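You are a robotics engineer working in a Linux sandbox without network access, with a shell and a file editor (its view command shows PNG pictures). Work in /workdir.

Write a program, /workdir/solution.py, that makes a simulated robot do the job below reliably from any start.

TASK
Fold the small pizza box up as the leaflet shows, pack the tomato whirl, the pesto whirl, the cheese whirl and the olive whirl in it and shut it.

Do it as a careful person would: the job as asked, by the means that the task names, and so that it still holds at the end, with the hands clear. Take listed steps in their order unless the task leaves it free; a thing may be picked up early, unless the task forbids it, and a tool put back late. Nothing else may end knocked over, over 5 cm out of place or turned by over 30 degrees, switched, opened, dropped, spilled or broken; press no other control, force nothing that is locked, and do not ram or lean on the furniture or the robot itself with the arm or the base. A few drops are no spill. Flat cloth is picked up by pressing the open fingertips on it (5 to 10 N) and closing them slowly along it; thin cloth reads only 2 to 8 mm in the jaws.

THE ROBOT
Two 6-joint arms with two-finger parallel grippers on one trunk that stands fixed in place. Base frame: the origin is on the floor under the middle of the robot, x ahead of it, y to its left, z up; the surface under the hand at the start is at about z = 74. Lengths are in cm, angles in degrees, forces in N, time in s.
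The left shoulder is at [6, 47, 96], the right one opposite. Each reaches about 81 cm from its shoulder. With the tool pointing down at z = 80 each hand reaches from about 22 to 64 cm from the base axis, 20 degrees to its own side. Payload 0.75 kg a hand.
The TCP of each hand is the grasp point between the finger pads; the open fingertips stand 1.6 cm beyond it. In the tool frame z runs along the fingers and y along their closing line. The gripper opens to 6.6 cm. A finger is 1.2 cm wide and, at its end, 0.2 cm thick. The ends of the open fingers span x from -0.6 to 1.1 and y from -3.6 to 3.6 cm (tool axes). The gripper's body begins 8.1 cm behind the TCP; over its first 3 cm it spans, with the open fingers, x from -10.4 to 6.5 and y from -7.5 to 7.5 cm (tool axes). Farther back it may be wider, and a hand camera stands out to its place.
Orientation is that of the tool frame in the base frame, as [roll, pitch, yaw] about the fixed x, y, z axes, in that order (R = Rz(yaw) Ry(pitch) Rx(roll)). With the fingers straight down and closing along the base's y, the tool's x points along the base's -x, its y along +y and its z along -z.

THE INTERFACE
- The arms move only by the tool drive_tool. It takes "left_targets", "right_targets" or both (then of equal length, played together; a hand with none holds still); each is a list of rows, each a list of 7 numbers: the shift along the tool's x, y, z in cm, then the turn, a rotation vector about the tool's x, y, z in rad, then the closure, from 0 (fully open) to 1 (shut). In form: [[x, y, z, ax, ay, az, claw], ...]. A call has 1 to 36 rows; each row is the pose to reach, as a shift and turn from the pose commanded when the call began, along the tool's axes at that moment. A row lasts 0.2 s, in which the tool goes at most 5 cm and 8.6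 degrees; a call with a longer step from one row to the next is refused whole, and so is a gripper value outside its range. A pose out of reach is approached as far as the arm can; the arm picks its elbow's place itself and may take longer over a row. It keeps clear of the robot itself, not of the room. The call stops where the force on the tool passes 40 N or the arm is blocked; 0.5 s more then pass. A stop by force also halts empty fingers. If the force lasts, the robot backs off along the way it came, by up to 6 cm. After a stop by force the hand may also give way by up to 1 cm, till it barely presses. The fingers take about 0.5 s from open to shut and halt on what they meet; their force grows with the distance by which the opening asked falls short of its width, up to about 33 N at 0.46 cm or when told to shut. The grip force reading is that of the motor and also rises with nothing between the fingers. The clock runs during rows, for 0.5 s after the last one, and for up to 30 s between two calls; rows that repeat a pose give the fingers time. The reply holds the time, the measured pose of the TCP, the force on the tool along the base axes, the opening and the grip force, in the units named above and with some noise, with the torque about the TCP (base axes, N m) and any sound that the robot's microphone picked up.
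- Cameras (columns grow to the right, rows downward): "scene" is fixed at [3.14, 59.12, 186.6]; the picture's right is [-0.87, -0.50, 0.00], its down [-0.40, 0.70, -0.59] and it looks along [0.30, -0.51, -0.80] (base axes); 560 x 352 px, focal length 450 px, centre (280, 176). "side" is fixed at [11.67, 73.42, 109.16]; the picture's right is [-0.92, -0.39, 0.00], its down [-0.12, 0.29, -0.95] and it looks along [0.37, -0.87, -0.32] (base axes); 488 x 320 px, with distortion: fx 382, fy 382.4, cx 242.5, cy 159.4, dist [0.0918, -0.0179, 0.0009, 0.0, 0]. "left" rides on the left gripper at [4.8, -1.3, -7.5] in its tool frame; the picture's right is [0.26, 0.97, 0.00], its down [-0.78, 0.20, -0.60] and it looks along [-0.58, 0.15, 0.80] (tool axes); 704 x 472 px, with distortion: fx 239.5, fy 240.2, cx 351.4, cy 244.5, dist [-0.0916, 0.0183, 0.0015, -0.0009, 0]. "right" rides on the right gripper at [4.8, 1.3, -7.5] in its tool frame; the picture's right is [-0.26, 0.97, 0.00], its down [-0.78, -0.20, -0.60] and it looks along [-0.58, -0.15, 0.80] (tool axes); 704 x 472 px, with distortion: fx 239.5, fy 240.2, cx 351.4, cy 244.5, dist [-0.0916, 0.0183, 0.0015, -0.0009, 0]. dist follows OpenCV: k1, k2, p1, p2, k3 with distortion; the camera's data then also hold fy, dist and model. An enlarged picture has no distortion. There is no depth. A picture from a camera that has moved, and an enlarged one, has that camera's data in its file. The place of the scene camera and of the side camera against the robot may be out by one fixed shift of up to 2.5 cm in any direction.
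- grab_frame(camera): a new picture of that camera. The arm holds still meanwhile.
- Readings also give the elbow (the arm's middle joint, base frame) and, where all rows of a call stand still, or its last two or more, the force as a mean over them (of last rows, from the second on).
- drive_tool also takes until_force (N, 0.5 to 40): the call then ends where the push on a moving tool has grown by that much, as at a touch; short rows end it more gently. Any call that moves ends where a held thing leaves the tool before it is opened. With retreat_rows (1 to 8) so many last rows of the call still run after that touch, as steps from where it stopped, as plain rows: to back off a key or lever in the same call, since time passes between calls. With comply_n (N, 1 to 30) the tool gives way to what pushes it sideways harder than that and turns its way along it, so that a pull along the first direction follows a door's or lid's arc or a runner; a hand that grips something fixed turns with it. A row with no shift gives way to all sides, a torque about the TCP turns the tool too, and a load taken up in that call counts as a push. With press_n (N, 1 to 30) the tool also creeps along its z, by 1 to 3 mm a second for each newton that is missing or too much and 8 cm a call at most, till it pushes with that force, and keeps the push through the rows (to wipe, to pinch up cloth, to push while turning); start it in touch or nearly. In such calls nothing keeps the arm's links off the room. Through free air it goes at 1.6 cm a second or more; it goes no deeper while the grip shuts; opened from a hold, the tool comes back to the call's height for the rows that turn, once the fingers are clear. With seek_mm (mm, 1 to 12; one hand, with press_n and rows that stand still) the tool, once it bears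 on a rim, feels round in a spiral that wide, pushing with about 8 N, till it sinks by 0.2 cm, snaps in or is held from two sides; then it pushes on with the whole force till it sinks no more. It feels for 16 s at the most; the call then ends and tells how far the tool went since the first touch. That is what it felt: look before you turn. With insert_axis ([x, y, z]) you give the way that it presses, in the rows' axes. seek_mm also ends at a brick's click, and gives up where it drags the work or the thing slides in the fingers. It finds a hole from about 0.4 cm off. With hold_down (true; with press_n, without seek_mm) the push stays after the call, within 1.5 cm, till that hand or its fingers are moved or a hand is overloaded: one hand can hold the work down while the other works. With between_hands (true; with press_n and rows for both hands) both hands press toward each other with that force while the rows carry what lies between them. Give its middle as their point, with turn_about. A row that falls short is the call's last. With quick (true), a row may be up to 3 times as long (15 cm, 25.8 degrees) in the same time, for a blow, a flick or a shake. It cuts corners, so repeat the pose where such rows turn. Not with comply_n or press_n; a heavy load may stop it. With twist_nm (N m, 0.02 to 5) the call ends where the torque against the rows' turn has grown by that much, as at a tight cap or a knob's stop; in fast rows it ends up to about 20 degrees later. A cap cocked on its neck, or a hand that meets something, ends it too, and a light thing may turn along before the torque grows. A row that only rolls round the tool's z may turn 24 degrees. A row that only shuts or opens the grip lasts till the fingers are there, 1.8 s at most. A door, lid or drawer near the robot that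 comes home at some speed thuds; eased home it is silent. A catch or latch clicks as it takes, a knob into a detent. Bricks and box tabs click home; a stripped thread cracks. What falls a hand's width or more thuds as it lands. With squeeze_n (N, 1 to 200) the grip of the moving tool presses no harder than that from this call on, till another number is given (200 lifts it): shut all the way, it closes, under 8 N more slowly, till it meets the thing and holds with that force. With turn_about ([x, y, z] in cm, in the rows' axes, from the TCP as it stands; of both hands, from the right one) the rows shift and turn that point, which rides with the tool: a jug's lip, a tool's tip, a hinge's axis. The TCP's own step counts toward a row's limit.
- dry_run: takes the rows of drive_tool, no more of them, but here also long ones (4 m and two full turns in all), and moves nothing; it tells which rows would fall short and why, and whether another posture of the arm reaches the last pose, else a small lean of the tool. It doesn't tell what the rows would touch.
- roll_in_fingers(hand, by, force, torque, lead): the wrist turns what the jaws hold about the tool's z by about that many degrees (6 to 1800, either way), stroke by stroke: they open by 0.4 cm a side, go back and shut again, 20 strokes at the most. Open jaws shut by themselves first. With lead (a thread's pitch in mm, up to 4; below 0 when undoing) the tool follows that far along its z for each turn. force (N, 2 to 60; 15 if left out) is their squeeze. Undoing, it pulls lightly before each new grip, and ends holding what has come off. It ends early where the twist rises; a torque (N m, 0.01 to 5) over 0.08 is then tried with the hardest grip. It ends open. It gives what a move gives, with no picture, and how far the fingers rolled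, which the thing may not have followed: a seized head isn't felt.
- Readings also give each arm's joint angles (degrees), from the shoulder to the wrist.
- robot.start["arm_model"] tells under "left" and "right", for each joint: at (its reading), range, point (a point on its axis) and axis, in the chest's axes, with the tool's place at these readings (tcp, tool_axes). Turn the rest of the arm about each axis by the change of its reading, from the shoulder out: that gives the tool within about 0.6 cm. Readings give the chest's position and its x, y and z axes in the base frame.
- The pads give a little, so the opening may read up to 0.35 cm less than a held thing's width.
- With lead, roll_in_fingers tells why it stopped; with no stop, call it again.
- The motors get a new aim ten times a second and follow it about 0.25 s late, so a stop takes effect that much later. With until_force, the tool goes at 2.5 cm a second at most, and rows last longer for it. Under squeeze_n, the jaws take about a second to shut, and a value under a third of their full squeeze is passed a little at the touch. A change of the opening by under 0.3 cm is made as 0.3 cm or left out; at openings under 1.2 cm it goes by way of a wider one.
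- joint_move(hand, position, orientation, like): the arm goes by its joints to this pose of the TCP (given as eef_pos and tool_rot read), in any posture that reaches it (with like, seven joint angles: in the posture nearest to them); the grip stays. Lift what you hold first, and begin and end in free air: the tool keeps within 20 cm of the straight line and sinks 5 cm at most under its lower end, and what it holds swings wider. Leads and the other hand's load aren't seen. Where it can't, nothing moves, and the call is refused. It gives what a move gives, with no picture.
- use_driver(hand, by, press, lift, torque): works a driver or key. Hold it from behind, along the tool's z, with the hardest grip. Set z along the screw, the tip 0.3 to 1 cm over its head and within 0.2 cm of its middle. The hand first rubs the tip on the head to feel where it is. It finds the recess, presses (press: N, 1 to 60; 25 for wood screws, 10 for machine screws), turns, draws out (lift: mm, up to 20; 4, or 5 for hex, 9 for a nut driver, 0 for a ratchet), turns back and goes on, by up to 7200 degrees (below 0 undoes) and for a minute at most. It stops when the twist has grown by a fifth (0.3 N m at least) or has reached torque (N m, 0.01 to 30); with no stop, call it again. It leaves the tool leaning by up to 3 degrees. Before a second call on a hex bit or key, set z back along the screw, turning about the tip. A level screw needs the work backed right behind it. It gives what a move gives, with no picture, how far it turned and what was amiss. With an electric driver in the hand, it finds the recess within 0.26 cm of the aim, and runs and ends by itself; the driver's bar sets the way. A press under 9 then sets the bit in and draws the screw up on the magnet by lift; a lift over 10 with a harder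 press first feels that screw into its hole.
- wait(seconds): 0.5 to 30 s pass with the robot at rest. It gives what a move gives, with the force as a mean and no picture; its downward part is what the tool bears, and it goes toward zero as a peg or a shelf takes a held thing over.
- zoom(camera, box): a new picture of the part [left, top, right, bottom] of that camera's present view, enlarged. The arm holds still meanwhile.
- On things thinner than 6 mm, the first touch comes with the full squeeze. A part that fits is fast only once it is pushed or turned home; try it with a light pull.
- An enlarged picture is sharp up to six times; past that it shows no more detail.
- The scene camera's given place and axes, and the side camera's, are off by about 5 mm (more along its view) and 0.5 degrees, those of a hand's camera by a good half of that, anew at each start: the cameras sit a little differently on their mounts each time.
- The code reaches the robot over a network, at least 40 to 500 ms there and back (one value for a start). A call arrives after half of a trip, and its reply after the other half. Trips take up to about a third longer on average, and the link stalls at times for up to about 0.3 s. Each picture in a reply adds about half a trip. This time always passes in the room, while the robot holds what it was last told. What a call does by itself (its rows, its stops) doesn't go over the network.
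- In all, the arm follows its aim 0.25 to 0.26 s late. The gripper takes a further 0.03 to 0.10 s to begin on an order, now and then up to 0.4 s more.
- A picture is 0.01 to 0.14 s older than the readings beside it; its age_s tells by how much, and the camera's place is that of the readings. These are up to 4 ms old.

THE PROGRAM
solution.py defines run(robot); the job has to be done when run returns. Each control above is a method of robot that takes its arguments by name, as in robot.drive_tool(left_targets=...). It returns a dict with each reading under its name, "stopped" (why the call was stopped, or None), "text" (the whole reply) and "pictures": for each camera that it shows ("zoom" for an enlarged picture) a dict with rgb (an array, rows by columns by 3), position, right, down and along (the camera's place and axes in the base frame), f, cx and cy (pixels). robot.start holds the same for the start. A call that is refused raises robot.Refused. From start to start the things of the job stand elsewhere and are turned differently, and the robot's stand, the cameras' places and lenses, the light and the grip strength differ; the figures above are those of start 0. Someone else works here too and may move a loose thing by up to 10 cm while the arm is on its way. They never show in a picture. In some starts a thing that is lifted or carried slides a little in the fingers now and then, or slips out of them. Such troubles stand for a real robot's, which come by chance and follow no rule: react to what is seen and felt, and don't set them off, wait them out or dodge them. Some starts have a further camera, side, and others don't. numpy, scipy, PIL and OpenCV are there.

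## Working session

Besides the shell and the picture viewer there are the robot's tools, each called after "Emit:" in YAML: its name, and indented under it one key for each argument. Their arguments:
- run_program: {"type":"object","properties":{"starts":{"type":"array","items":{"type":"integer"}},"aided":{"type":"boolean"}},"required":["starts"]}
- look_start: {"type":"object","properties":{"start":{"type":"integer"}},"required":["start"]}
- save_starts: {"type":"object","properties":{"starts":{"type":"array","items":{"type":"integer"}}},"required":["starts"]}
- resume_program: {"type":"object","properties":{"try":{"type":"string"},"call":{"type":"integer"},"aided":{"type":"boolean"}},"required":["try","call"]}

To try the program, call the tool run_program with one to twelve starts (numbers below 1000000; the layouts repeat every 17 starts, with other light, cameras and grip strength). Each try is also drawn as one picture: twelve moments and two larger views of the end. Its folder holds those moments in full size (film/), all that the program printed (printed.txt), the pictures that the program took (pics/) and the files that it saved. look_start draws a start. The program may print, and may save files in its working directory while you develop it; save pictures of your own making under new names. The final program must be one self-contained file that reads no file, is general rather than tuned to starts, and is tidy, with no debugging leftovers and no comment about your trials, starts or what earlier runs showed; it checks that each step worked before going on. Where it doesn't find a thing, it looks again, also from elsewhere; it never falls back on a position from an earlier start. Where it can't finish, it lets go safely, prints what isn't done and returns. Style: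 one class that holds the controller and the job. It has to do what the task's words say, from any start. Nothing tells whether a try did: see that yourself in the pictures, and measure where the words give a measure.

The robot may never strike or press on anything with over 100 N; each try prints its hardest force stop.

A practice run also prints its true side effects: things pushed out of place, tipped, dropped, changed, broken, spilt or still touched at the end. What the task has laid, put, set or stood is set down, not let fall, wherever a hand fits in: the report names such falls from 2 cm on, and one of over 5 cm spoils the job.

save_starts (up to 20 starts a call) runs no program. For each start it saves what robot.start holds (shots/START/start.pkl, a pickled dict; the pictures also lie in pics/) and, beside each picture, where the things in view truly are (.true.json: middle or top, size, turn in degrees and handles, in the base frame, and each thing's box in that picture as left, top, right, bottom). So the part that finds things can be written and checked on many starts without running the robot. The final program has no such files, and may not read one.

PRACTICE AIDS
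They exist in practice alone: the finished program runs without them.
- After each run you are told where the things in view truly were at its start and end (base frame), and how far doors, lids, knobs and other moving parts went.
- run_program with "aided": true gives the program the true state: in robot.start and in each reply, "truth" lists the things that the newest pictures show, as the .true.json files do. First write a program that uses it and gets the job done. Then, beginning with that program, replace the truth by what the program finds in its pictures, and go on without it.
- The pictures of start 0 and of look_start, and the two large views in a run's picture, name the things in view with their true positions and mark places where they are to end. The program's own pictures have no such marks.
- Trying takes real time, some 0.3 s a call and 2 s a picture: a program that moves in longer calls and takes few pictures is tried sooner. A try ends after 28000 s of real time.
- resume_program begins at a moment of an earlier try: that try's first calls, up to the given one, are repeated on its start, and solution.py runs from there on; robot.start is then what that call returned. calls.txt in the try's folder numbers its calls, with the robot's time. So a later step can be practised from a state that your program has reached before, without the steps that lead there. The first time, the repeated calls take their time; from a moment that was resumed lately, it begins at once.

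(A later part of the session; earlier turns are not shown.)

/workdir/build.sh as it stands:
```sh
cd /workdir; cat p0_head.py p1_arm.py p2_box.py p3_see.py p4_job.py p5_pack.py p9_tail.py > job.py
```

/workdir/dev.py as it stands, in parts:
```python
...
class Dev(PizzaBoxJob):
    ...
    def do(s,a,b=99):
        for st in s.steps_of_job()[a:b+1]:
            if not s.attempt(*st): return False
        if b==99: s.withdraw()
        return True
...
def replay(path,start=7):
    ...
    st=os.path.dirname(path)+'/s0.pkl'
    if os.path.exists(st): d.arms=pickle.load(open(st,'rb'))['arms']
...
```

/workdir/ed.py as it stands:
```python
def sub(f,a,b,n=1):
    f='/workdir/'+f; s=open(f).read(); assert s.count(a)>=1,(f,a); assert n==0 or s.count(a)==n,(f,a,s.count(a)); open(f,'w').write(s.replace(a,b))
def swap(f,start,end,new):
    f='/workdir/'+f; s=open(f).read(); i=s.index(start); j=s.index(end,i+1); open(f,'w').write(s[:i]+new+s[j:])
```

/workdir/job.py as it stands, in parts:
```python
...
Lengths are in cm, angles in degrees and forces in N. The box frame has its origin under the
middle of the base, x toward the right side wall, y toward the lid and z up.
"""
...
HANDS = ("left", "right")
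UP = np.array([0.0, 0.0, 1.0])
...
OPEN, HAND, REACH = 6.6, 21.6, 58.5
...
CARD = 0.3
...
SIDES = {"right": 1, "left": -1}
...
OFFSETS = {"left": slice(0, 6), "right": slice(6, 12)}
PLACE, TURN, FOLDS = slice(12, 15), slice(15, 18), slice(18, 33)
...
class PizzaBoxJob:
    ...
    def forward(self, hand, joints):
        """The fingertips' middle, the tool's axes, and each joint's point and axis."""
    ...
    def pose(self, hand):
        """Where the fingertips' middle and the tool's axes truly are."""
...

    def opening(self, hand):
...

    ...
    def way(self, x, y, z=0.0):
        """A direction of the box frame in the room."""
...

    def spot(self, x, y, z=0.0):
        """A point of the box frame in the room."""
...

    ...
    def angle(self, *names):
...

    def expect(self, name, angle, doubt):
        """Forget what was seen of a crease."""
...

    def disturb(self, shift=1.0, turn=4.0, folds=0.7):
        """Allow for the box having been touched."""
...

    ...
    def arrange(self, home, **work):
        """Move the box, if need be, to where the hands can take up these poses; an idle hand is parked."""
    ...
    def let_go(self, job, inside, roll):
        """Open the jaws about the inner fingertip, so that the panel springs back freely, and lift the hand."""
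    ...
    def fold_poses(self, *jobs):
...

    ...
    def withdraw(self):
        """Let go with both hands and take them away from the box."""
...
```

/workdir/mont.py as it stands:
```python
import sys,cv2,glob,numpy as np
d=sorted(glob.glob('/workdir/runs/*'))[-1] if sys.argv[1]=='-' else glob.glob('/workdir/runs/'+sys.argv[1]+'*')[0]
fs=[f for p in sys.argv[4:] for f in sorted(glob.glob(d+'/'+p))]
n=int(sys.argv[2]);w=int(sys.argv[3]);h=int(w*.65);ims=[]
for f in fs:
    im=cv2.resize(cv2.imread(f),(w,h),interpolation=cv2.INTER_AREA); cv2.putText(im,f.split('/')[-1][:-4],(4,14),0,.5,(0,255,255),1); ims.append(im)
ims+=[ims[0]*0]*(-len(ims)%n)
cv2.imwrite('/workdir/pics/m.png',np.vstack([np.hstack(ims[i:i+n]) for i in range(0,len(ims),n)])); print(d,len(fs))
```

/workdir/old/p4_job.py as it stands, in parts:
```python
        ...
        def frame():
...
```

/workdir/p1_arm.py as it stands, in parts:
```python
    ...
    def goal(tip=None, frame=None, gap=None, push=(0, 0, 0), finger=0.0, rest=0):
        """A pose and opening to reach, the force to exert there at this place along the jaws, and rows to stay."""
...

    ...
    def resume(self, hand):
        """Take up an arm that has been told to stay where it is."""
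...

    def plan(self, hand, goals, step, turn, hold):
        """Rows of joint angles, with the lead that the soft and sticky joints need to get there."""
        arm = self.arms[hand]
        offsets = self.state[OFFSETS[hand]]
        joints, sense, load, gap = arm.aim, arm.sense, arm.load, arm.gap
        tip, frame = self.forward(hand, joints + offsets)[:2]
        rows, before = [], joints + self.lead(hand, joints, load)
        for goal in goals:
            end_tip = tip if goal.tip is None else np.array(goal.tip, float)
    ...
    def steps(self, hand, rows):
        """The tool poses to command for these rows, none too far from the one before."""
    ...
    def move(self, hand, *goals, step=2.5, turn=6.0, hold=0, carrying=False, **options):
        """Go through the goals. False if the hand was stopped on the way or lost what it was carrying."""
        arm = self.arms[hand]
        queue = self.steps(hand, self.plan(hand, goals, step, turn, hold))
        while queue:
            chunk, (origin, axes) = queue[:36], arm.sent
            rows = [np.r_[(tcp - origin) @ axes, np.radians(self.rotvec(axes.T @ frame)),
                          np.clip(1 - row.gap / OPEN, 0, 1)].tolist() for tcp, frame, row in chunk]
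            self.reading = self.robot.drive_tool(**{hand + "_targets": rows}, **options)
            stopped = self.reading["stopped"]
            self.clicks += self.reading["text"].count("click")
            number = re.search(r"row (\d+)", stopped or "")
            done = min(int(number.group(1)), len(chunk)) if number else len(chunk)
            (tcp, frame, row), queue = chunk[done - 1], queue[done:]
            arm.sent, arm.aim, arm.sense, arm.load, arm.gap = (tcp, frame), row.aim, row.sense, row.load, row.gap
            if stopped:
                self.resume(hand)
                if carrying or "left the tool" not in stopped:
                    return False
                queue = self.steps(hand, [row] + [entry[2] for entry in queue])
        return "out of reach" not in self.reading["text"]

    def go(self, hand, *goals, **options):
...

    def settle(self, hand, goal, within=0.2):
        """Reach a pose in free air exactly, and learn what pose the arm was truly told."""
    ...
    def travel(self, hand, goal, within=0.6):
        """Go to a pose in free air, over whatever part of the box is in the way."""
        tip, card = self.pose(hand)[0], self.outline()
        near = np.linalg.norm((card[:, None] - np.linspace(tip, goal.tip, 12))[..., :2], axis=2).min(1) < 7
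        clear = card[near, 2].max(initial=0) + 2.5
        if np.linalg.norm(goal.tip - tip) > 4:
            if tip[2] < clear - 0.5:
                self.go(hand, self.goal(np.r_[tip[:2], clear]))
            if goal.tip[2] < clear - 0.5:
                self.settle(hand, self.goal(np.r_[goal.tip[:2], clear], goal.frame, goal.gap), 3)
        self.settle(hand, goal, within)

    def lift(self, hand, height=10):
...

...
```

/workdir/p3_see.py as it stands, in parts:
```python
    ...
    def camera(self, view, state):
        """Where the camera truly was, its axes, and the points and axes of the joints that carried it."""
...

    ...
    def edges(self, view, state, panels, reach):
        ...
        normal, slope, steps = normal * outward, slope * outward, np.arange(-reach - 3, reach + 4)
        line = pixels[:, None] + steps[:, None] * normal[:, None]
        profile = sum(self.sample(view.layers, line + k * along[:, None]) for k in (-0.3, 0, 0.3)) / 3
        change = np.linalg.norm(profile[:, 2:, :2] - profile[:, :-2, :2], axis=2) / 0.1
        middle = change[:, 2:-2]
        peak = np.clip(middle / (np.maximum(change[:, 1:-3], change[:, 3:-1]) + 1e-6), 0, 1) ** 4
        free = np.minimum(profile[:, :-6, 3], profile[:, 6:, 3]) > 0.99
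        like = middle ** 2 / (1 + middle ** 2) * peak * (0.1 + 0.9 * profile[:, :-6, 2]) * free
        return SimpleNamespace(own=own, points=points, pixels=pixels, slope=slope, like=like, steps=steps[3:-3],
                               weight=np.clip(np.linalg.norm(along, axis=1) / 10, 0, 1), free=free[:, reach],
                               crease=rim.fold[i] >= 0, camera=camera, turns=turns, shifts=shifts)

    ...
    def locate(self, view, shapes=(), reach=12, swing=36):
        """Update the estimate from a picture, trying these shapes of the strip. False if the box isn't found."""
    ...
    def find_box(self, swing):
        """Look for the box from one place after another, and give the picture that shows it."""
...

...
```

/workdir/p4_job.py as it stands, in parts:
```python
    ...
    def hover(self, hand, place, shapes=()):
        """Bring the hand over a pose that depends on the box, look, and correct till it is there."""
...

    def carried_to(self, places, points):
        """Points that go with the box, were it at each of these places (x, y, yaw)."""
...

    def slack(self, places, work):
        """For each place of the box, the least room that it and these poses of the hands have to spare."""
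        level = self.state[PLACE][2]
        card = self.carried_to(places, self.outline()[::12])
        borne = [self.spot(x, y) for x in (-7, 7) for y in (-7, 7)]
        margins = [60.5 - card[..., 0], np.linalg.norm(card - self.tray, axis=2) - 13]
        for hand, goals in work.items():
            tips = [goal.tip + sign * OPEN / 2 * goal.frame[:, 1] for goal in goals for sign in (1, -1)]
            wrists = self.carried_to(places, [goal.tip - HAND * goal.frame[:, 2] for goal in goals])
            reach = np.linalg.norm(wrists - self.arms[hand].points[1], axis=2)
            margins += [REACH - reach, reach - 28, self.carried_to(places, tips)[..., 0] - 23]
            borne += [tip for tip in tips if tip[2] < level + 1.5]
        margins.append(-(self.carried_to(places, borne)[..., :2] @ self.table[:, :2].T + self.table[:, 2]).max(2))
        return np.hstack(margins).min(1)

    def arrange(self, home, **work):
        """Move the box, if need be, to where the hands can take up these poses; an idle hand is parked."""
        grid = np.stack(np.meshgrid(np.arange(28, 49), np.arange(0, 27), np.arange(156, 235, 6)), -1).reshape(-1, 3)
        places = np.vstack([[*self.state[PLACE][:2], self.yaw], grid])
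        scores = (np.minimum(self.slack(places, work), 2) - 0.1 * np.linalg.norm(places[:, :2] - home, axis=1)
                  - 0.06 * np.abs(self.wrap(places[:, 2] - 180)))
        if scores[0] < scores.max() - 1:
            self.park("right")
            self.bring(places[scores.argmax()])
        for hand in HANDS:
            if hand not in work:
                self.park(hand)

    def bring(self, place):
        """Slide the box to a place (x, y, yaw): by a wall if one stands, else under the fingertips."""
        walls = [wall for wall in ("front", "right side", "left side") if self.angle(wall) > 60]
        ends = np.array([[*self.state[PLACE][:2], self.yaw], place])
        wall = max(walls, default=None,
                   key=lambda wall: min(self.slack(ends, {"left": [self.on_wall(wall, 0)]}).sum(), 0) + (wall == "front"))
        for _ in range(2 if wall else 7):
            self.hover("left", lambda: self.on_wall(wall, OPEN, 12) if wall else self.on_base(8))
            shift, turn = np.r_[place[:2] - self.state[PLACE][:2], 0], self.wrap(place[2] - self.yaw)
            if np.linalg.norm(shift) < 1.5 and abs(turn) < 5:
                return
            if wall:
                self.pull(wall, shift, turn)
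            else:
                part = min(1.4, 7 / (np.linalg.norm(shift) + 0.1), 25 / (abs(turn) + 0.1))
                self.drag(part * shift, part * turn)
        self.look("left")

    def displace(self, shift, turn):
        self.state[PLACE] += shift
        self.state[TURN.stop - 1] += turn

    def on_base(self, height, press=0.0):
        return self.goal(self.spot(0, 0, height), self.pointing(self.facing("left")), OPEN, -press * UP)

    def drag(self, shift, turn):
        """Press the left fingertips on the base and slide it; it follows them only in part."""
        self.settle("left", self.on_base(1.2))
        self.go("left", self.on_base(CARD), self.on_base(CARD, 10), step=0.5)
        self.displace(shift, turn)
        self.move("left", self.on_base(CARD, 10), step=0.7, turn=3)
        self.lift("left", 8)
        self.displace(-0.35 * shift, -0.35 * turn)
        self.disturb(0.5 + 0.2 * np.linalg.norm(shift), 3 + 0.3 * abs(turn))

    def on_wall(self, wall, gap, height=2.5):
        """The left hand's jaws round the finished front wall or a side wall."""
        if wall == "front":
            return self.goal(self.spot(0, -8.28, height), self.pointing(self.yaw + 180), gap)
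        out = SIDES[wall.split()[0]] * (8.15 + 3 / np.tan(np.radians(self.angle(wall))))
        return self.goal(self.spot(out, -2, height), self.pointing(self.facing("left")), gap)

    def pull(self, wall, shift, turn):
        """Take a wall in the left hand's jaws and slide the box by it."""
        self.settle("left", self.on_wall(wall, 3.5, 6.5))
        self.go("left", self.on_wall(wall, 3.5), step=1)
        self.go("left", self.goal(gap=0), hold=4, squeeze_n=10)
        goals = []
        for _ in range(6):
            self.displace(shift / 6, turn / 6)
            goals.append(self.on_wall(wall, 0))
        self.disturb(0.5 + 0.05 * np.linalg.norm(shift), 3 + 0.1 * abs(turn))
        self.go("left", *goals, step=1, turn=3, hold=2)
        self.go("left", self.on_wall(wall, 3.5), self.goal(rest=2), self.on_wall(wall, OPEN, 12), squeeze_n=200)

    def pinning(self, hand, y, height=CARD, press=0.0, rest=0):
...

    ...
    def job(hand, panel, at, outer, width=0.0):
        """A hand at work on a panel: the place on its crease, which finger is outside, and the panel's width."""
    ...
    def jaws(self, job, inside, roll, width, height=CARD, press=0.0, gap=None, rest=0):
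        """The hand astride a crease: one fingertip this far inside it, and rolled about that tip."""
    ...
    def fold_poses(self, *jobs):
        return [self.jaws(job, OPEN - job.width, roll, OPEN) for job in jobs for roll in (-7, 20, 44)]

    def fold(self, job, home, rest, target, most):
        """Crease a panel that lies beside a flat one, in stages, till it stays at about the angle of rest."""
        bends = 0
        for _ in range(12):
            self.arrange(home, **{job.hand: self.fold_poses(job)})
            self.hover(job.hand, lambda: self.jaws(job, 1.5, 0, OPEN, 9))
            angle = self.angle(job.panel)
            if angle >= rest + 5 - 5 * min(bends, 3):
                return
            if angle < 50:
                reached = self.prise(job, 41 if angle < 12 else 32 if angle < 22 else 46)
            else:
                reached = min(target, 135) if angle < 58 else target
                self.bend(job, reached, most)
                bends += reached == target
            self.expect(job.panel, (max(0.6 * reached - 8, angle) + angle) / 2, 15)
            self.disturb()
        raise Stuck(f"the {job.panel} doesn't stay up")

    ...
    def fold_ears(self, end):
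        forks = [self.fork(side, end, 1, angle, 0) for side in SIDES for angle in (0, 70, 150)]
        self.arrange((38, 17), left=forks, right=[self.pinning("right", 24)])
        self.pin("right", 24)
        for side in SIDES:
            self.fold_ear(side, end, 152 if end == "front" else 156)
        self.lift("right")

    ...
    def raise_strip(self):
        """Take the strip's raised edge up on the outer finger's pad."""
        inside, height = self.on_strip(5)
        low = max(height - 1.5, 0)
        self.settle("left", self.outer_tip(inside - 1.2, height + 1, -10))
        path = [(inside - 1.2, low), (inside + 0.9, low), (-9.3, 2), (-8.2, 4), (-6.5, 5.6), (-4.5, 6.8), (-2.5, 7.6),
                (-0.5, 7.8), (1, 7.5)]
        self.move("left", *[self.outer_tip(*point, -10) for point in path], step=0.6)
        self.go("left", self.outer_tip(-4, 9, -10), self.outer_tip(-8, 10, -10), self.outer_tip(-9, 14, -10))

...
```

```bash
cd /workdir && awk '/== 1/{f=1} /== 2/{exit} f' runs/072_start1/log.txt | grep -vE 'SAVED|pull|settle|travel' | cut -c1-160; cat > t1.py <<'E'
from dev import *
import glob
for p in sorted(glob.glob('runs/072_start1/v2[4-9]*.pk')):
    d,v,sh,k=replay(p,1)
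    i=FOLDS.start+d.index['right side']
    print(p[-8:],v.hand,'prior rs %.1f +-%.1f'%(d.state[i],d.spread[i,i]**.5), d.robot.T.get('right side',{}).get('now'))
E
python3 t1.py
```

```text
== 1 fold up the sides: ok t=558 | rbe=-1 rs=75 rfe=-1 ls=79 @=38.5,16.0,179
 260 look r ok 35/95  box 39.1,16.5,180 e(0.6,0.5,1) 
 262 look r ok 39/88  box 39.1,16.5,180 e(0.6,0.5,1) 
   265 pin r at -0.4,23.5,1.4 e -0.4,-0.5,1.1 w6.6/6.6 g0 F8,4,30 | @=38.9,16.5,180
 267 look l ok 31/90 [31, 30] box 39.2,17.0,179 e(0.3,0.5,0) rs=86/75 rfe=-0/-1
   270 fold_ear l at 8.6,-12.7,2.4 e 0.3,-0.1,-0.2 w0.6/0.6 g0 F-1,-1,4 | rs=79 rfe=1
   272 fold_ear l at 6.3,-4.6,2.5 e 0.0,-0.1,-0.2 w0.6/0.6 g1 F8,-7,-6 | rfe=150 @=38.9,16.5,180
   273 fold_ear l at 4.1,-8.8,11.0 e 0.0,-0.0,0.1 w2.5/2.5 g0 F0,-1,-9 | rs=76 rfe=84
 275 look l ok 54/112  box 39.2,17.1,179 e(0.3,0.6,-1) rs=90/76 rfe=87/84
 277 look l ok 45/107  box 39.2,17.1,179 e(0.3,0.6,-1) lfe=0/-0
   280 fold_ear l at -8.4,-12.6,2.7 e -0.1,0.0,0.1 w0.6/0.6 g0 F7,-3,-6 | ls=81 lfe=4
   282 fold_ear l at -6.4,-4.4,2.8 e -0.0,0.2,0.1 w0.6/0.6 g1 F-10,7,3 | ls=79 lfe=148
   283 fold_ear l at -4.1,-8.8,11.0 e -0.0,-0.0,0.1 w2.5/2.5 g0 F5,-4,-6 | lfe=81
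 285 look l ok 46/81  box 39.2,17.1,179 e(0.3,0.6,-1) lfe=80/81
   286 fold_ears r at -0.4,23.5,11.3 e -0.1,-0.2,0.0 w6.6/6.6 g0 F-2,-1,-8 | 
/v247.pk left prior rs 86.2 +-0.9 75.4
/v257.pk left prior rs 86.2 +-1.1 75.2
/v260.pk right prior rs 86.2 +-1.1 None
/v262.pk right prior rs 86.1 +-1.0 None
/v267.pk left prior rs 86.1 +-1.0 75.2
/v275.pk left prior rs 86.1 +-3.1 75.5
/v277.pk left prior rs 89.6 +-0.6 None
/v285.pk left prior rs 89.6 +-3.0 None
/v289.pk left prior rs 89.6 +-3.0 75.4
/v296.pk left prior rs 89.3 +-0.9 76.1
/v298.pk left prior rs 89.4 +-0.6 76.1
```

```bash
cd /workdir && awk '/== 0/{f=1} /== 1/{exit} f' runs/072_start1/log.txt | tail -42 | cut -c1-150; python3 mont.py 072_start1 2 700 v275.jpg v289.jpg >/dev/null; ls runs/072_start1/v1[5-9]*.jpg | tr '\n' ' '
```

```text
   200 prise l at -9.3,-2.1,1.2 e -0.2,-0.1,0.1 w6.1/5.7 g7 F13,-6,8 | ls=34 @=37.8,15.9,180
   201 prise l at -9.0,-2.2,1.8 e -0.2,-0.2,0.0 w5.7/5.5 g5 F11,-6,6 | ls=49
   202 prise l at -8.5,-2.3,2.1 e -0.1,-0.3,-0.1 w5.1/5.3 g0 F4,-3,16 | ls=25 @=36.7,15.7,182
   203 let_go l at -9.4,-2.1,6.7 e -0.0,-0.1,-0.3 w6.5/6.6 g0 F-0,-1,-7 | @=36.5,15.7,182
 205 look l ok 41/78  box 37.7,16.6,183 e(1.2,0.9,1) rs=83/75 ls=24/25
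 207 look l ok 44/84  box 37.7,16.6,183 e(1.2,0.9,1) rs=83/75
   210 prise l at -9.6,-2.1,0.3 e -0.1,-0.1,-0.0 w6.6/6.6 g1 F11,-6,26 | 
   211 prise l at -9.4,-2.1,0.3 e 0.1,-0.1,0.0 w6.3/4.6 g7 F1,1,25 | 
   212 prise l at -9.1,-2.0,1.2 e 0.2,0.0,0.1 w5.9/5.6 g6 F8,-6,13 | ls=46
   213 prise l at -8.6,-2.0,1.8 e 0.2,0.0,0.0 w5.2/5.2 g0 F8,-8,8 | ls=67
   214 prise l at -8.1,-2.1,2.1 e 0.1,-0.1,-0.1 w4.7/4.7 g0 F2,-1,22 | ls=81 @=36.3,15.7,182
   215 let_go l at -9.6,-2.1,6.8 e 0.1,-0.1,-0.2 w6.6/6.6 g0 F0,-0,-8 | ls=40 @=36.1,15.7,182
 217 look l ok 37/93  box 37.2,16.6,183 e(1.1,0.9,1) rs=83/75 ls=36/40
   220 prise l at -8.9,-2.1,0.3 e 0.0,-0.1,0.0 w6.6/6.6 g0 F7,-4,25 | 
   221 prise l at -8.7,-2.0,0.3 e 0.2,-0.0,0.0 w6.2/4.6 g5 F-3,1,25 | 
   222 prise l at -8.2,-2.0,1.1 e 0.4,0.0,0.0 w5.4/5.3 g2 F6,-6,12 | ls=66 @=36.1,15.6,182
   223 prise l at -7.6,-1.9,1.6 e 0.4,0.1,-0.0 w4.6/4.5 g0 F5,-7,8 | ls=86
   224 prise l at -7.0,-2.1,1.6 e 0.3,-0.1,-0.1 w3.4/3.5 g0 F2,-3,20 | ls=107 @=35.9,15.7,183
   225 let_go l at -9.1,-2.0,6.9 e 0.1,-0.0,-0.1 w6.5/6.6 g0 F-1,0,-8 | ls=56 @=35.8,15.7,183
  225 bring [ 37.2  16.6 183.4] -> [ 40.  17. 180.]
 228 look l ok 67/153  box 36.9,16.6,184 e(1.1,0.9,1) rs=86/75 ls=54/56
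   231 pull l at 8.3,-2.1,2.5 e -0.0,-0.1,0.0 w3.5/3.5 g0 F2,-2,5 | 
   232 pull l at 8.4,-2.1,2.4 e -0.0,-0.1,-0.1 w0.2/0.0 g12 F4,-4,6 | rs=89 @=35.7,15.8,184 tilt1
   233 pull l at 8.1,-2.0,2.6 e -0.3,0.0,0.1 w0.2/0.0 g12 F-8,8,3 | @=39.0,15.9,179
   234 pull l at 8.1,-1.9,12.2 e -0.3,0.1,0.2 w6.6/6.6 g0 F1,-2,-7 | rs=76
 236 look l ok 73/154  box 40.1,16.9,180 e(1.1,1.0,1) rs=86/76
 238 look l ok 33/93  box 40.0,16.9,180 e(1.0,1.0,1) rs=86/76
   240 bend l at -8.6,-2.1,0.3 e -0.0,-0.1,0.0 w6.6/6.6 g0 F3,-0,21 | 
   241 bend l at -7.9,-2.1,0.5 e -0.1,-0.1,0.1 w5.1/5.1 g0 F14,-7,7 | ls=65 @=39.1,15.9,179
   242 bend l at -7.4,-2.1,1.2 e -0.1,-0.1,0.1 w4.7/4.5 g0 F12,-7,8 | ls=86
   243 bend l at -6.6,-2.1,1.5 e 0.1,-0.1,0.1 w3.5/3.7 g0 F1,-0,24 | ls=111
   244 bend l at -6.1,-2.1,1.1 e -0.0,-0.1,0.1 w1.9/2.1 g0 F6,-4,24 | ls=134
   245 let_go l at -8.5,-2.1,6.7 e 0.1,-0.1,-0.3 w6.6/6.6 g0 F-0,0,-7 | ls=70 @=38.8,16.0,179
 247 look l ok 31/85  box 39.7,17.0,181 e(0.9,1.0,2) rs=86/75 ls=66/70
   249 bend l at -7.4,-1.9,0.4 e 0.2,0.1,0.1 w6.6/6.6 g0 F-4,1,22 | @=38.8,15.9,179
   250 bend l at -6.9,-2.0,1.0 e 0.2,0.0,0.1 w5.8/5.7 g0 F11,-9,8 | ls=81 @=38.9,15.9,179
   251 bend l at -6.3,-2.0,1.7 e 0.1,0.0,0.2 w5.0/4.9 g0 F5,-7,12 | ls=102
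   252 bend l at -5.5,-2.0,1.5 e 0.1,-0.0,0.1 w3.3/3.5 g0 F3,-3,25 | ls=127 @=38.9,16.0,179
   !! 253 ['stopped in row 5 (left hand): the held thing left the tool; the commanded pose is now the measured one']
   254 bend l at -5.3,-2.0,1.2 e -0.2,0.0,0.2 w2.3/2.3 g8 F6,-2,24 | lbe=-9 ls=142 lfe=-9
   255 let_go l at -7.4,-2.1,6.8 e 0.2,-0.1,-0.2 w6.6/6.6 g0 F-1,-1,-9 | lbe=0 ls=79 lfe=0 @=38.5,16.0,179
 257 look l ok 31/85  box 39.5,17.0,181 e(1.0,1.0,2) rs=86/75 ls=77/79
runs/072_start1/v150.jpg runs/072_start1/v159.jpg runs/072_start1/v171.jpg runs/072_start1/v173.jpg runs/072_start1/v182.jpg runs/072_start1/v184.jpg runs/072_start1/v195.jpg Traceback (most recent call last):
  File "/workdir/mont.py", line 7, in <module>
    ims+=[ims[0]*0]*(-len(ims)%n)
          ~~~^^^
IndexError: list index out of range
```

View /workdir/pics/m.png

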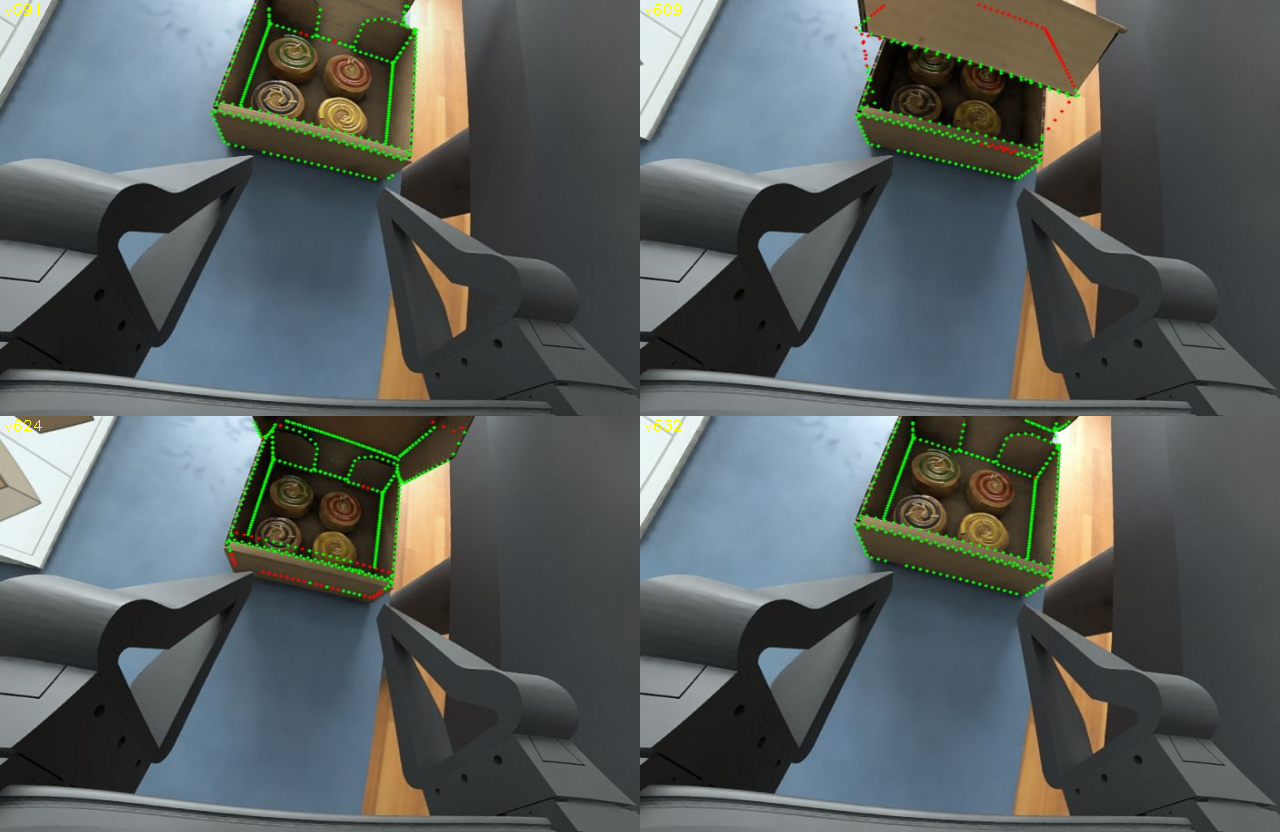

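```bash
cd /workdir && cat mont.py; grep -n "rs=" runs/072_start1/log.txt | grep look | head -12 | cut -c1-140
```

```text
import sys,cv2,glob,numpy as np
d=sorted(glob.glob('/workdir/runs/*'))[-1] if sys.argv[1]=='-' else glob.glob('/workdir/runs/'+sys.argv[1]+'*')[0]
fs=[f for p in sys.argv[4:] for f in sorted(glob.glob(d+'/'+p))]
n=int(sys.argv[2]);w=int(sys.argv[3]);h=int(w*.65);ims=[]
for f in fs:
    im=cv2.resize(cv2.imread(f),(w,h),interpolation=cv2.INTER_AREA); cv2.putText(im,f.split('/')[-1][:-4],(4,14),0,.5,(0,255,255),1); ims.append(im)
ims+=[ims[0]*0]*(-len(ims)%n)
cv2.imwrite('/workdir/pics/m.png',np.vstack([np.hstack(ims[i:i+n]) for i in range(0,len(ims),n)])); print(d,len(fs))
19: 25 look l ok 76/126  box 44.6,19.9,178 e(0.8,1.2,1) rs=-0/0
23: 32 look l ok 76/126  box 45.0,20.1,179 e(0.8,1.2,2) rs=-0/0
27: 37 look l ok 77/128  box 45.6,20.0,179 e(0.8,1.2,2) rs=-0/0
31: 44 look l ok 75/123  box 46.0,20.2,179 e(0.8,1.3,1) rs=-0/0
39: 54 look l ok 56/95  box 46.3,20.3,179 e(0.8,1.2,1) rs=1/0
48: 67 look l ok 75/126  box 44.7,16.1,181 e(0.9,1.1,2) rs=-0/0
52: 74 look l ok 75/126  box 45.1,16.3,181 e(0.9,1.2,2) rs=-0/0
56: 81 look l ok 74/123  box 45.5,16.4,181 e(0.9,1.1,1) rs=-0/0
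60: 87 look l ok 77/128  box 46.0,16.5,182 e(0.8,1.2,2) rs=0/0
65: 93 look l ok 56/94  box 46.6,16.6,183 e(0.8,1.1,2) rs=1/0
74: 108 look l ok 76/128  box 44.1,17.2,183 e(0.9,1.1,2) rs=-0/0
82: 119 look l ok 51/89  box 44.4,17.2,183 e(0.8,1.0,2) rs=21/23 ls=1/0
```

```bash
cd /workdir && sed -i 's/sys.argv\[1\]+.\*.)\[0\]/sys.argv[1]+"*")[0]/; s/glob.glob(.\/workdir\/runs\/.+sys.argv\[1\]+"\*")\[0\]/sorted(glob.glob("\/workdir\/runs\/"+sys.argv[1]+"*"))[0]/' mont.py; sed -n 2p mont.py; sed -n 95,125p runs/072_start1/log.txt | cut -c1-140; python3 mont.py 072_start1 2 700 v171.jpg v173.jpg v275.jpg v289.jpg
```

```text
d=sorted(glob.glob('/workdir/runs/*'))[-1] if sys.argv[1]=='-' else sorted(glob.glob("/workdir/runs/"+sys.argv[1]+"*"))[0]
   137 let_go l at 9.6,-2.1,7.0 e -0.1,-0.1,0.0 w6.6/6.6 g0 F8,-7,-8 | rs=24
 139 look l ok 74/127  box 44.0,20.3,181 e(0.9,1.2,1) rs=23/24
   141 prise l at 9.5,-2.0,0.4 e 0.0,0.0,0.1 w6.5/6.6 g0 F3,-2,27 | @=43.2,19.1,180
   142 prise l at 9.4,-2.0,0.4 e -0.1,-0.0,0.1 w6.3/4.6 g8 F3,-2,22 | 
   143 prise l at 9.2,-2.0,1.2 e -0.2,0.0,0.1 w5.9/5.6 g7 F-8,7,21 | rs=46
   144 prise l at 8.6,-2.0,1.8 e -0.2,0.0,0.0 w5.3/5.2 g5 F-9,6,20 | rs=67
   !! 145 ['stopped in row 7 (left hand): the held thing left the tool; the commanded pose is now the measured one']
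   145 prise l STOP at 8.2,-1.9,2.2 e 0.0,0.0,0.0 w4.6/4.7 g0 F-1,-0,0 | rs=62 @=44.7,18.9,178
   146 let_go l at 9.6,-2.0,6.9 e -0.1,-0.0,-0.1 w6.6/6.6 g0 F9,-8,-7 | rs=40 @=44.8,18.9,178
 148 look l ok 65/132  box 45.6,20.0,180 e(0.8,1.1,2) rs=40/40
 150 look l ok 67/137  box 45.5,20.0,180 e(0.7,1.1,2) 
   152 prise l at 8.7,-2.2,0.4 e -0.1,-0.2,0.1 w6.6/6.6 g0 F5,-4,26 | 
   153 prise l at 8.5,-2.2,0.4 e -0.3,-0.2,0.1 w6.1/4.6 g6 F5,-3,20 | rs=44 @=44.7,18.9,178
   154 prise l at 8.0,-2.2,1.0 e -0.4,-0.2,-0.0 w5.1/5.1 g2 F-7,5,18 | rs=71
   155 prise l at 7.4,-2.2,1.5 e -0.4,-0.2,-0.0 w4.3/4.2 g0 F-8,3,18 | rs=94
   156 prise l at 6.7,-2.2,1.5 e -0.3,-0.2,-0.0 w3.0/3.1 g0 F-5,2,19 | rs=118
   157 let_go l at 9.1,-2.2,6.9 e 0.1,-0.2,-0.1 w6.6/6.6 g0 F8,-7,-7 | rs=62
 159 look l ok 65/130  box 45.5,20.0,180 e(0.8,1.1,2) rs=61/62
   163 bend l at 7.8,-1.9,0.3 e -0.1,0.1,0.0 w6.6/6.6 g0 F5,-2,21 | 
   164 bend l at 7.4,-1.9,0.9 e 0.0,0.1,0.1 w5.4/5.5 g0 F-8,4,17 | rs=75 @=44.5,18.9,178
   165 bend l at 6.7,-1.9,1.5 e -0.1,0.1,0.1 w4.6/4.7 g0 F-12,5,20 | rs=99
   166 bend l at 6.1,-2.0,1.4 e 0.2,0.0,0.1 w3.1/3.3 g0 F-12,4,26 | rs=121
   167 bend l at 5.7,-2.0,1.1 e 0.3,-0.0,0.1 w2.1/2.0 g6 F-18,8,28 | rbe=-8 rs=139 rfe=-8
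   !! 168 ['stopped in row 1 (left hand): the held thing left the tool; the commanded pose is now the measured one']
   169 let_go l at 7.8,-2.0,6.7 e -0.1,-0.0,-0.3 w6.6/6.6 g0 F10,-7,-6 | rbe=-1 rs=76 rfe=-1 @=45.2,18.8,178
 171 look l ok 67/123  box 45.9,19.9,179 e(0.7,1.1,1) rs=83/76
  171 bring [ 45.9  19.9 179.3] -> [ 40.  17. 180.]
 173 look l ok 62/145  box 45.9,19.9,179 e(0.7,1.1,1) rs=83/76
   177 pull l at 8.8,-2.3,2.3 e 0.3,-0.3,-0.2 w3.5/3.5 g0 F-2,2,4 | 
   178 pull l at 8.7,-2.2,2.2 e 0.2,-0.2,-0.3 w0.2/0.0 g15 F1,0,7 | rs=89 @=44.6,18.8,178
   179 pull l at 8.6,-2.2,2.3 e 0.1,-0.2,-0.2 w0.2/0.0 g14 F9,-8,-6 | @=38.7,16.0,179
/workdir/runs/072_start1 4
```

View /workdir/pics/m.png

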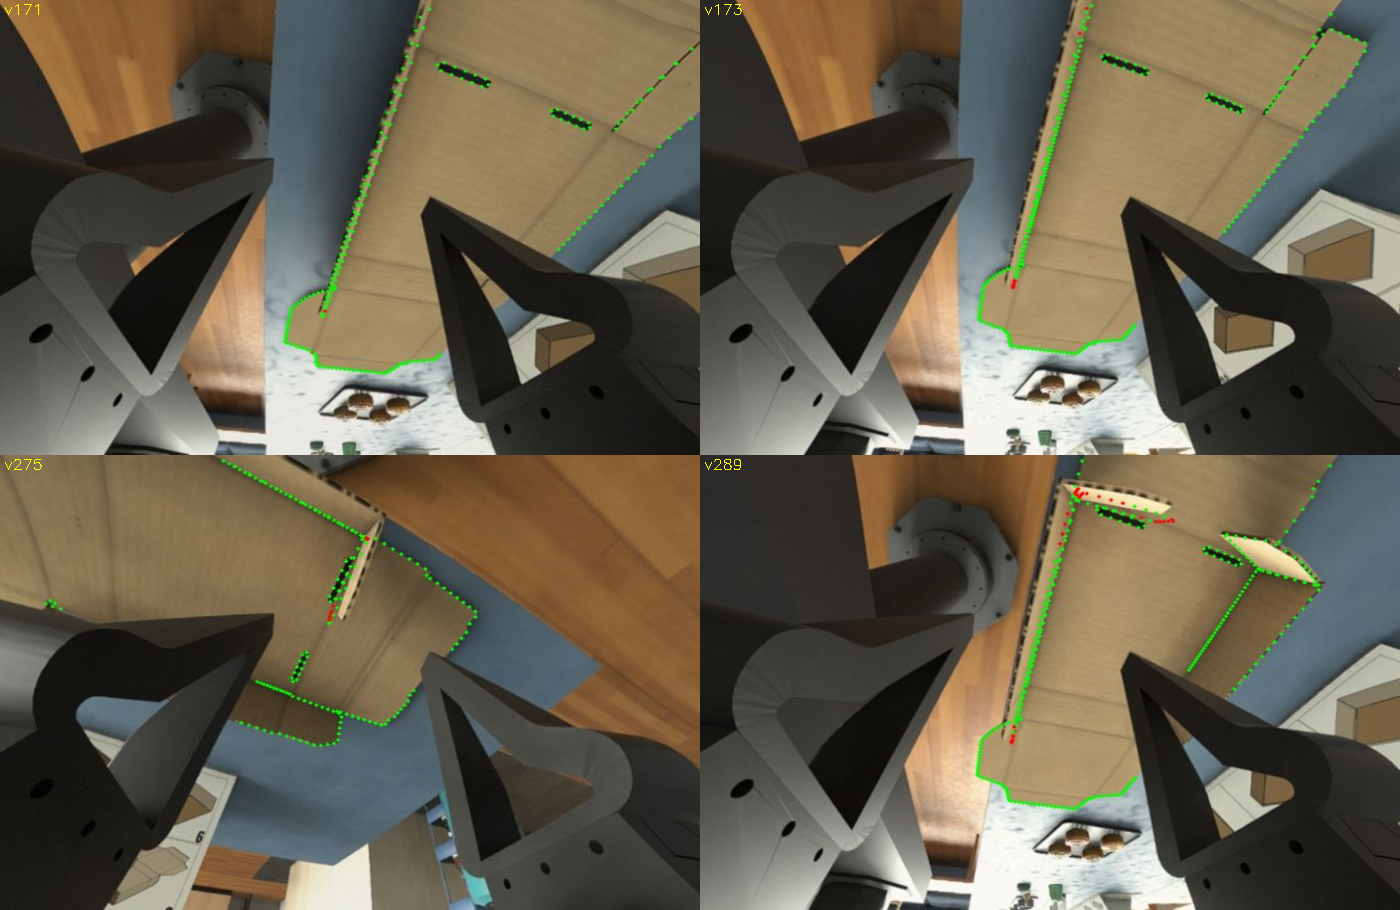

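```bash
cd /workdir && mkdir -p old/v3 && cp p*.py old/v3/ && cat > e1.py <<'E'
from ed import *
# both hands are reset by a stop
sub('p1_arm.py','''            if stopped:
                self.resume(hand)
                if carrying''','''            if stopped:
                self.recover(hand)
                if carrying''')
sub('p1_arm.py','''    def plan(self, hand, goals''','''    def recover(self, hand):
        """A stop of one hand leaves both told to stay where they are: give the other its push again."""
        other = HANDS[hand == "left"]
        push = self.arms[other].load[:3]
        self.resume(hand)
        self.resume(other)
        if push.any():
            self.move(other, self.goal(push=push))

    def plan(self, hand, goals''')
sub('p1_arm.py','''        near = np.linalg.norm((card[:, None] - np.linspace(tip, goal.tip, 12))[..., :2], axis=2).min(1) < 7
        clear = card[near, 2].max(initial=0) + 2.5
''','''        apart = np.linalg.norm((card[:, None] - np.linspace(tip, goal.tip, 12))[..., :2], axis=2).min(1)
        clear = (card[:, 2] + np.select([apart < 7, apart < 13], [2.5, -2.5], -99)).max()
''')
# edge-on panels
sub('p3_see.py','''        return SimpleNamespace(own=own, points=points, pixels=pixels, slope=slope, like=like, steps=steps[3:-3],
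                               weight=np.clip(np.linalg.norm(along, axis=1) / 10, 0, 1), free=free[:, reach],
''','''        facing = (eye[own, 2] - CARD / 2) / np.linalg.norm(points - camera[0], axis=1)
        weight = np.minimum(np.linalg.norm(along, axis=1) / 10, 1) * np.minimum((facing / 0.12) ** 2, 1)
        return SimpleNamespace(own=own, points=points, pixels=pixels, slope=slope, like=like, steps=steps[3:-3],
                               weight=weight, free=free[:, reach],
''')
# placing
swap('p4_job.py','        borne = [self.spot(x, y)','        margins = [60.5','''        borne = [self.spot(x, y) for x in (-6, 6) for y in (-6, 6)]
''')
sub('p4_job.py','''            borne += [tip for tip in tips if tip[2] < level + 1.5]
        margins.append(-(self.carried_to(places, borne)[..., :2] @ self.table[:, :2].T + self.table[:, 2]).max(2))
        return np.hstack(margins).min(1)
''','''            borne += [goal.tip + goal.finger * goal.frame[:, 1] for goal in goals if goal.push.any()]
        beyond = self.carried_to(places, borne)[..., :2] @ self.table[:, :2].T + self.table[:, 2]
        return np.hstack(margins + [-1 - beyond.max(2)]).min(1)

    def walls(self):
        """The walls that stand, so that the box can be taken by them."""
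        return [wall for wall in ("front", "right side", "left side") if self.angle(wall) > 60]
''')
sub('p4_job.py','''        level = self.state[PLACE][2]
        card = self.carried_to''','''        card = self.carried_to''')
sub('p4_job.py','''        grid = np.stack(np.meshgrid(np.arange(28, 49), np.arange(0, 27), np.arange(156, 235, 6)), -1).reshape(-1, 3)
''','''        yaws = np.arange(156, 235, 6) if self.walls() else self.yaw
        grid = np.stack(np.meshgrid(np.arange(28, 49), np.arange(0, 27), yaws), -1).reshape(-1, 3)
''')
sub('p4_job.py','''        walls = [wall for wall in ("front", "right side", "left side") if self.angle(wall) > 60]
        ends =''','''        ends =''')
sub('p4_job.py','wall = max(walls, default=None,','wall = max(self.walls(), default=None,')
sub('p4_job.py','''            if np.linalg.norm(shift) < 1.5 and abs(turn) < 5:
                return
            if wall:
                self.pull(wall, shift, turn)
            else:
                part = min(1.4, 7 / (np.linalg.norm(shift) + 0.1), 25 / (abs(turn) + 0.1))
                self.drag(part * shift, part * turn)
''','''            if np.linalg.norm(shift) < 1.5 and (abs(turn) < 5 or not wall):
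                return
            if wall:
                self.pull(wall, shift, turn)
            else:
                self.drag(shift * min(1.4, 8 / np.linalg.norm(shift)))
''')
swap('p4_job.py','    def displace(','    def on_base','')
swap('p4_job.py','    def drag(','    def on_wall','''    def drag(self, shift):
        """Press the left fingertips on the base and slide it; it follows them only in part."""
        self.settle("left", self.on_base(1.2))
        self.go("left", self.on_base(CARD), self.on_base(CARD, 10), step=0.5)
        self.state[PLACE] += shift
        self.move("left", self.on_base(CARD, 10), step=0.7)
        self.lift("left", 8)
        self.state[PLACE] -= 0.35 * shift
        self.disturb(0.5 + 0.2 * np.linalg.norm(shift), 3)

''')
sub('p4_job.py','''            self.displace(shift / 6, turn / 6)
''','''            self.state[PLACE] += shift / 6
            self.state[TURN] += turn / 6 * UP
''')
sub('p4_job.py','''        return [self.jaws(job, OPEN - job.width, roll, OPEN) for job in jobs for roll in (-7, 20, 44)]''',
'''        return [self.jaws(job, inside, roll, OPEN, press=roll > 0) for job in jobs
                for inside, roll in ((OPEN - job.width, -7), (OPEN - job.width, 44), (job.width, 20))]''')
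sub('p4_job.py','''self.hover(job.hand, lambda: self.jaws(job, 1.5, 0, OPEN, 9))''','''self.hover(job.hand, lambda: self.jaws(job, np.interp(self.angle(job.panel), (30, 70), (1.5, 6)), 0, OPEN, 9))''')
sub('p4_job.py','right=[self.pinning("right", 24)])','right=[self.pinning("right", 24, press=1)])')
sub('p4_job.py','low = max(height - 1.5, 0)','low = max(height - 1.5, 0.35 * height)')
E
python3 e1.py && sh build.sh && cat > ev.py <<'E'
import sys,glob
from dev import *
import io,contextlib
rows=[]
for run in sys.argv[1:]:
    n=int(run.split('start')[1])
    for p in sorted(glob.glob(f'runs/{run}/v*.pk'),key=lambda p:int(p.split('/v')[-1][:-3]))[::int(os.environ.get('K',1))]:
        d,v,sh,k=replay(p,n); T=d.robot.T
        loose=[m for m,i in d.index.items() if d.spread[18+i,18+i]>36 and m in T]
        if not loose or sh: continue
        with contextlib.redirect_stdout(io.StringIO()): ok=d.locate(v,sh,**k)
        for m in loose: rows.append((run[-7:],p[-7:],m,ok,round(d.angle(m)),round(T[m]['now'])))
bad=[r for r in rows if not r[3] or abs(r[4]-r[5])>4]
print(len(rows),len(bad)); print(*bad,sep='\n')
E
time python3 ev.py 072_start1 072_start9 2>&1 | tail -30
```

```text
106 8
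('_start1', 'v247.pk', 'left side', True, 65, 70)
('_start1', 'v267.pk', 'right front ear', True, 5, -1)
('_start1', 'v444.pk', 'right back ear', True, 90, 84)
('_start1', 'v444.pk', 'left back ear', True, 75, 67)
('_start1', 'v453.pk', 'right back ear', True, 151, 84)
('_start9', 'v420.pk', 'right back ear', True, 90, 95)
('_start9', 'v666.pk', 'left wing', True, 92, 87)
('_start9', 'v689.pk', 'flap', False, 14, 28)
real	0m28.707s
user	0m28.132s
sys	0m0.357s
```

```bash
cd /workdir
cat > solution.py <<'E'
import sys
sys.path.insert(0,'/workdir')
from dev import *
def trial(d,job,skim,ps,P,G):
    hand=job.hand; inside=OPEN-job.width
    d.arrange((40,17),left=d.fold_poses(job))
    d.hover(hand,lambda:d.jaws(job,1.5,0,OPEN,9))
    d.settle(hand,d.jaws(job,inside-0.45,-7,OPEN,1.8))
    ok=d.move(hand,d.jaws(job,inside-0.45,-7,OPEN,0.8+skim,ps,rest=1),d.jaws(job,inside+0.4,-7,OPEN,0.8+skim,ps),step=0.4,turn=2)
    def err():
        aim=d.forward(hand,d.arms[hand].aim+d.state[OFFSETS[hand]])[0]; e=d.pose(hand)[0]-aim
        return e@d.way(*d.outward[d.index[job.panel]]),e[2]
    e1=err(); inside+=0.4
    ok=ok and d.move(hand,d.jaws(job,inside,-4.5,OPEN,0.5,P),step=0.4,turn=2); e2=err()
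    pinch=[d.jaws(job,inside,t,OPEN,max(CARD,-0.115*t),P,g) for t,g in zip(np.r_[np.linspace(-4.5,1,9),np.linspace(2,8,5)],np.r_[np.linspace(OPEN-0.3,OPEN-1.3,7),[OPEN-1.3]*7])]
    ok=ok and d.move(hand,*pinch,hold=1,squeeze_n=G)
    a=d.robot.T[job.panel]['now']
    print(f"R {job.panel[0]} skim{skim} ps{ps} P{P} G{G} ok{int(ok)} e1 {e1[0]:.2f},{e1[1]:.2f} e2 {e2[0]:.2f},{e2[1]:.2f} w{d.opening(hand):.2f} g{d.reading[hand+'_grip_force']:.0f} F{np.linalg.norm(d.reading[hand+'_force']):.0f} a{a:.0f}")
    d.let_go(job,inside-(OPEN-d.opening(hand))/2,8); d.expect(job.panel,1,2); d.disturb()
@guard
def run(robot):
    d=Dev(robot); d.dump=False; d.do(0,0)
    jobs=[d.job("left",f"{side} side",(8.15*sign,-2),-sign,5.1) for side,sign in SIDES.items()]
    d.arrange((40,17),left=d.fold_poses(*jobs))
    for rep in range(2):
        for (skim,ps),(P,G) in zip([(0,2),(0.1,0),(0.2,0),(0.1,0),(0.2,0),(0,2),(0.2,0),(0,2),(0.1,0)],[(14,8)]*3+[(18,11)]*3+[(20,14)]*3):
            for job in jobs:
                try: trial(d,job,skim,ps,P,G)
                except Stuck as e: print('R stuck',e); d.withdraw(); d.find_box(48)
    d.withdraw()
E
```

```text
(no output)
```

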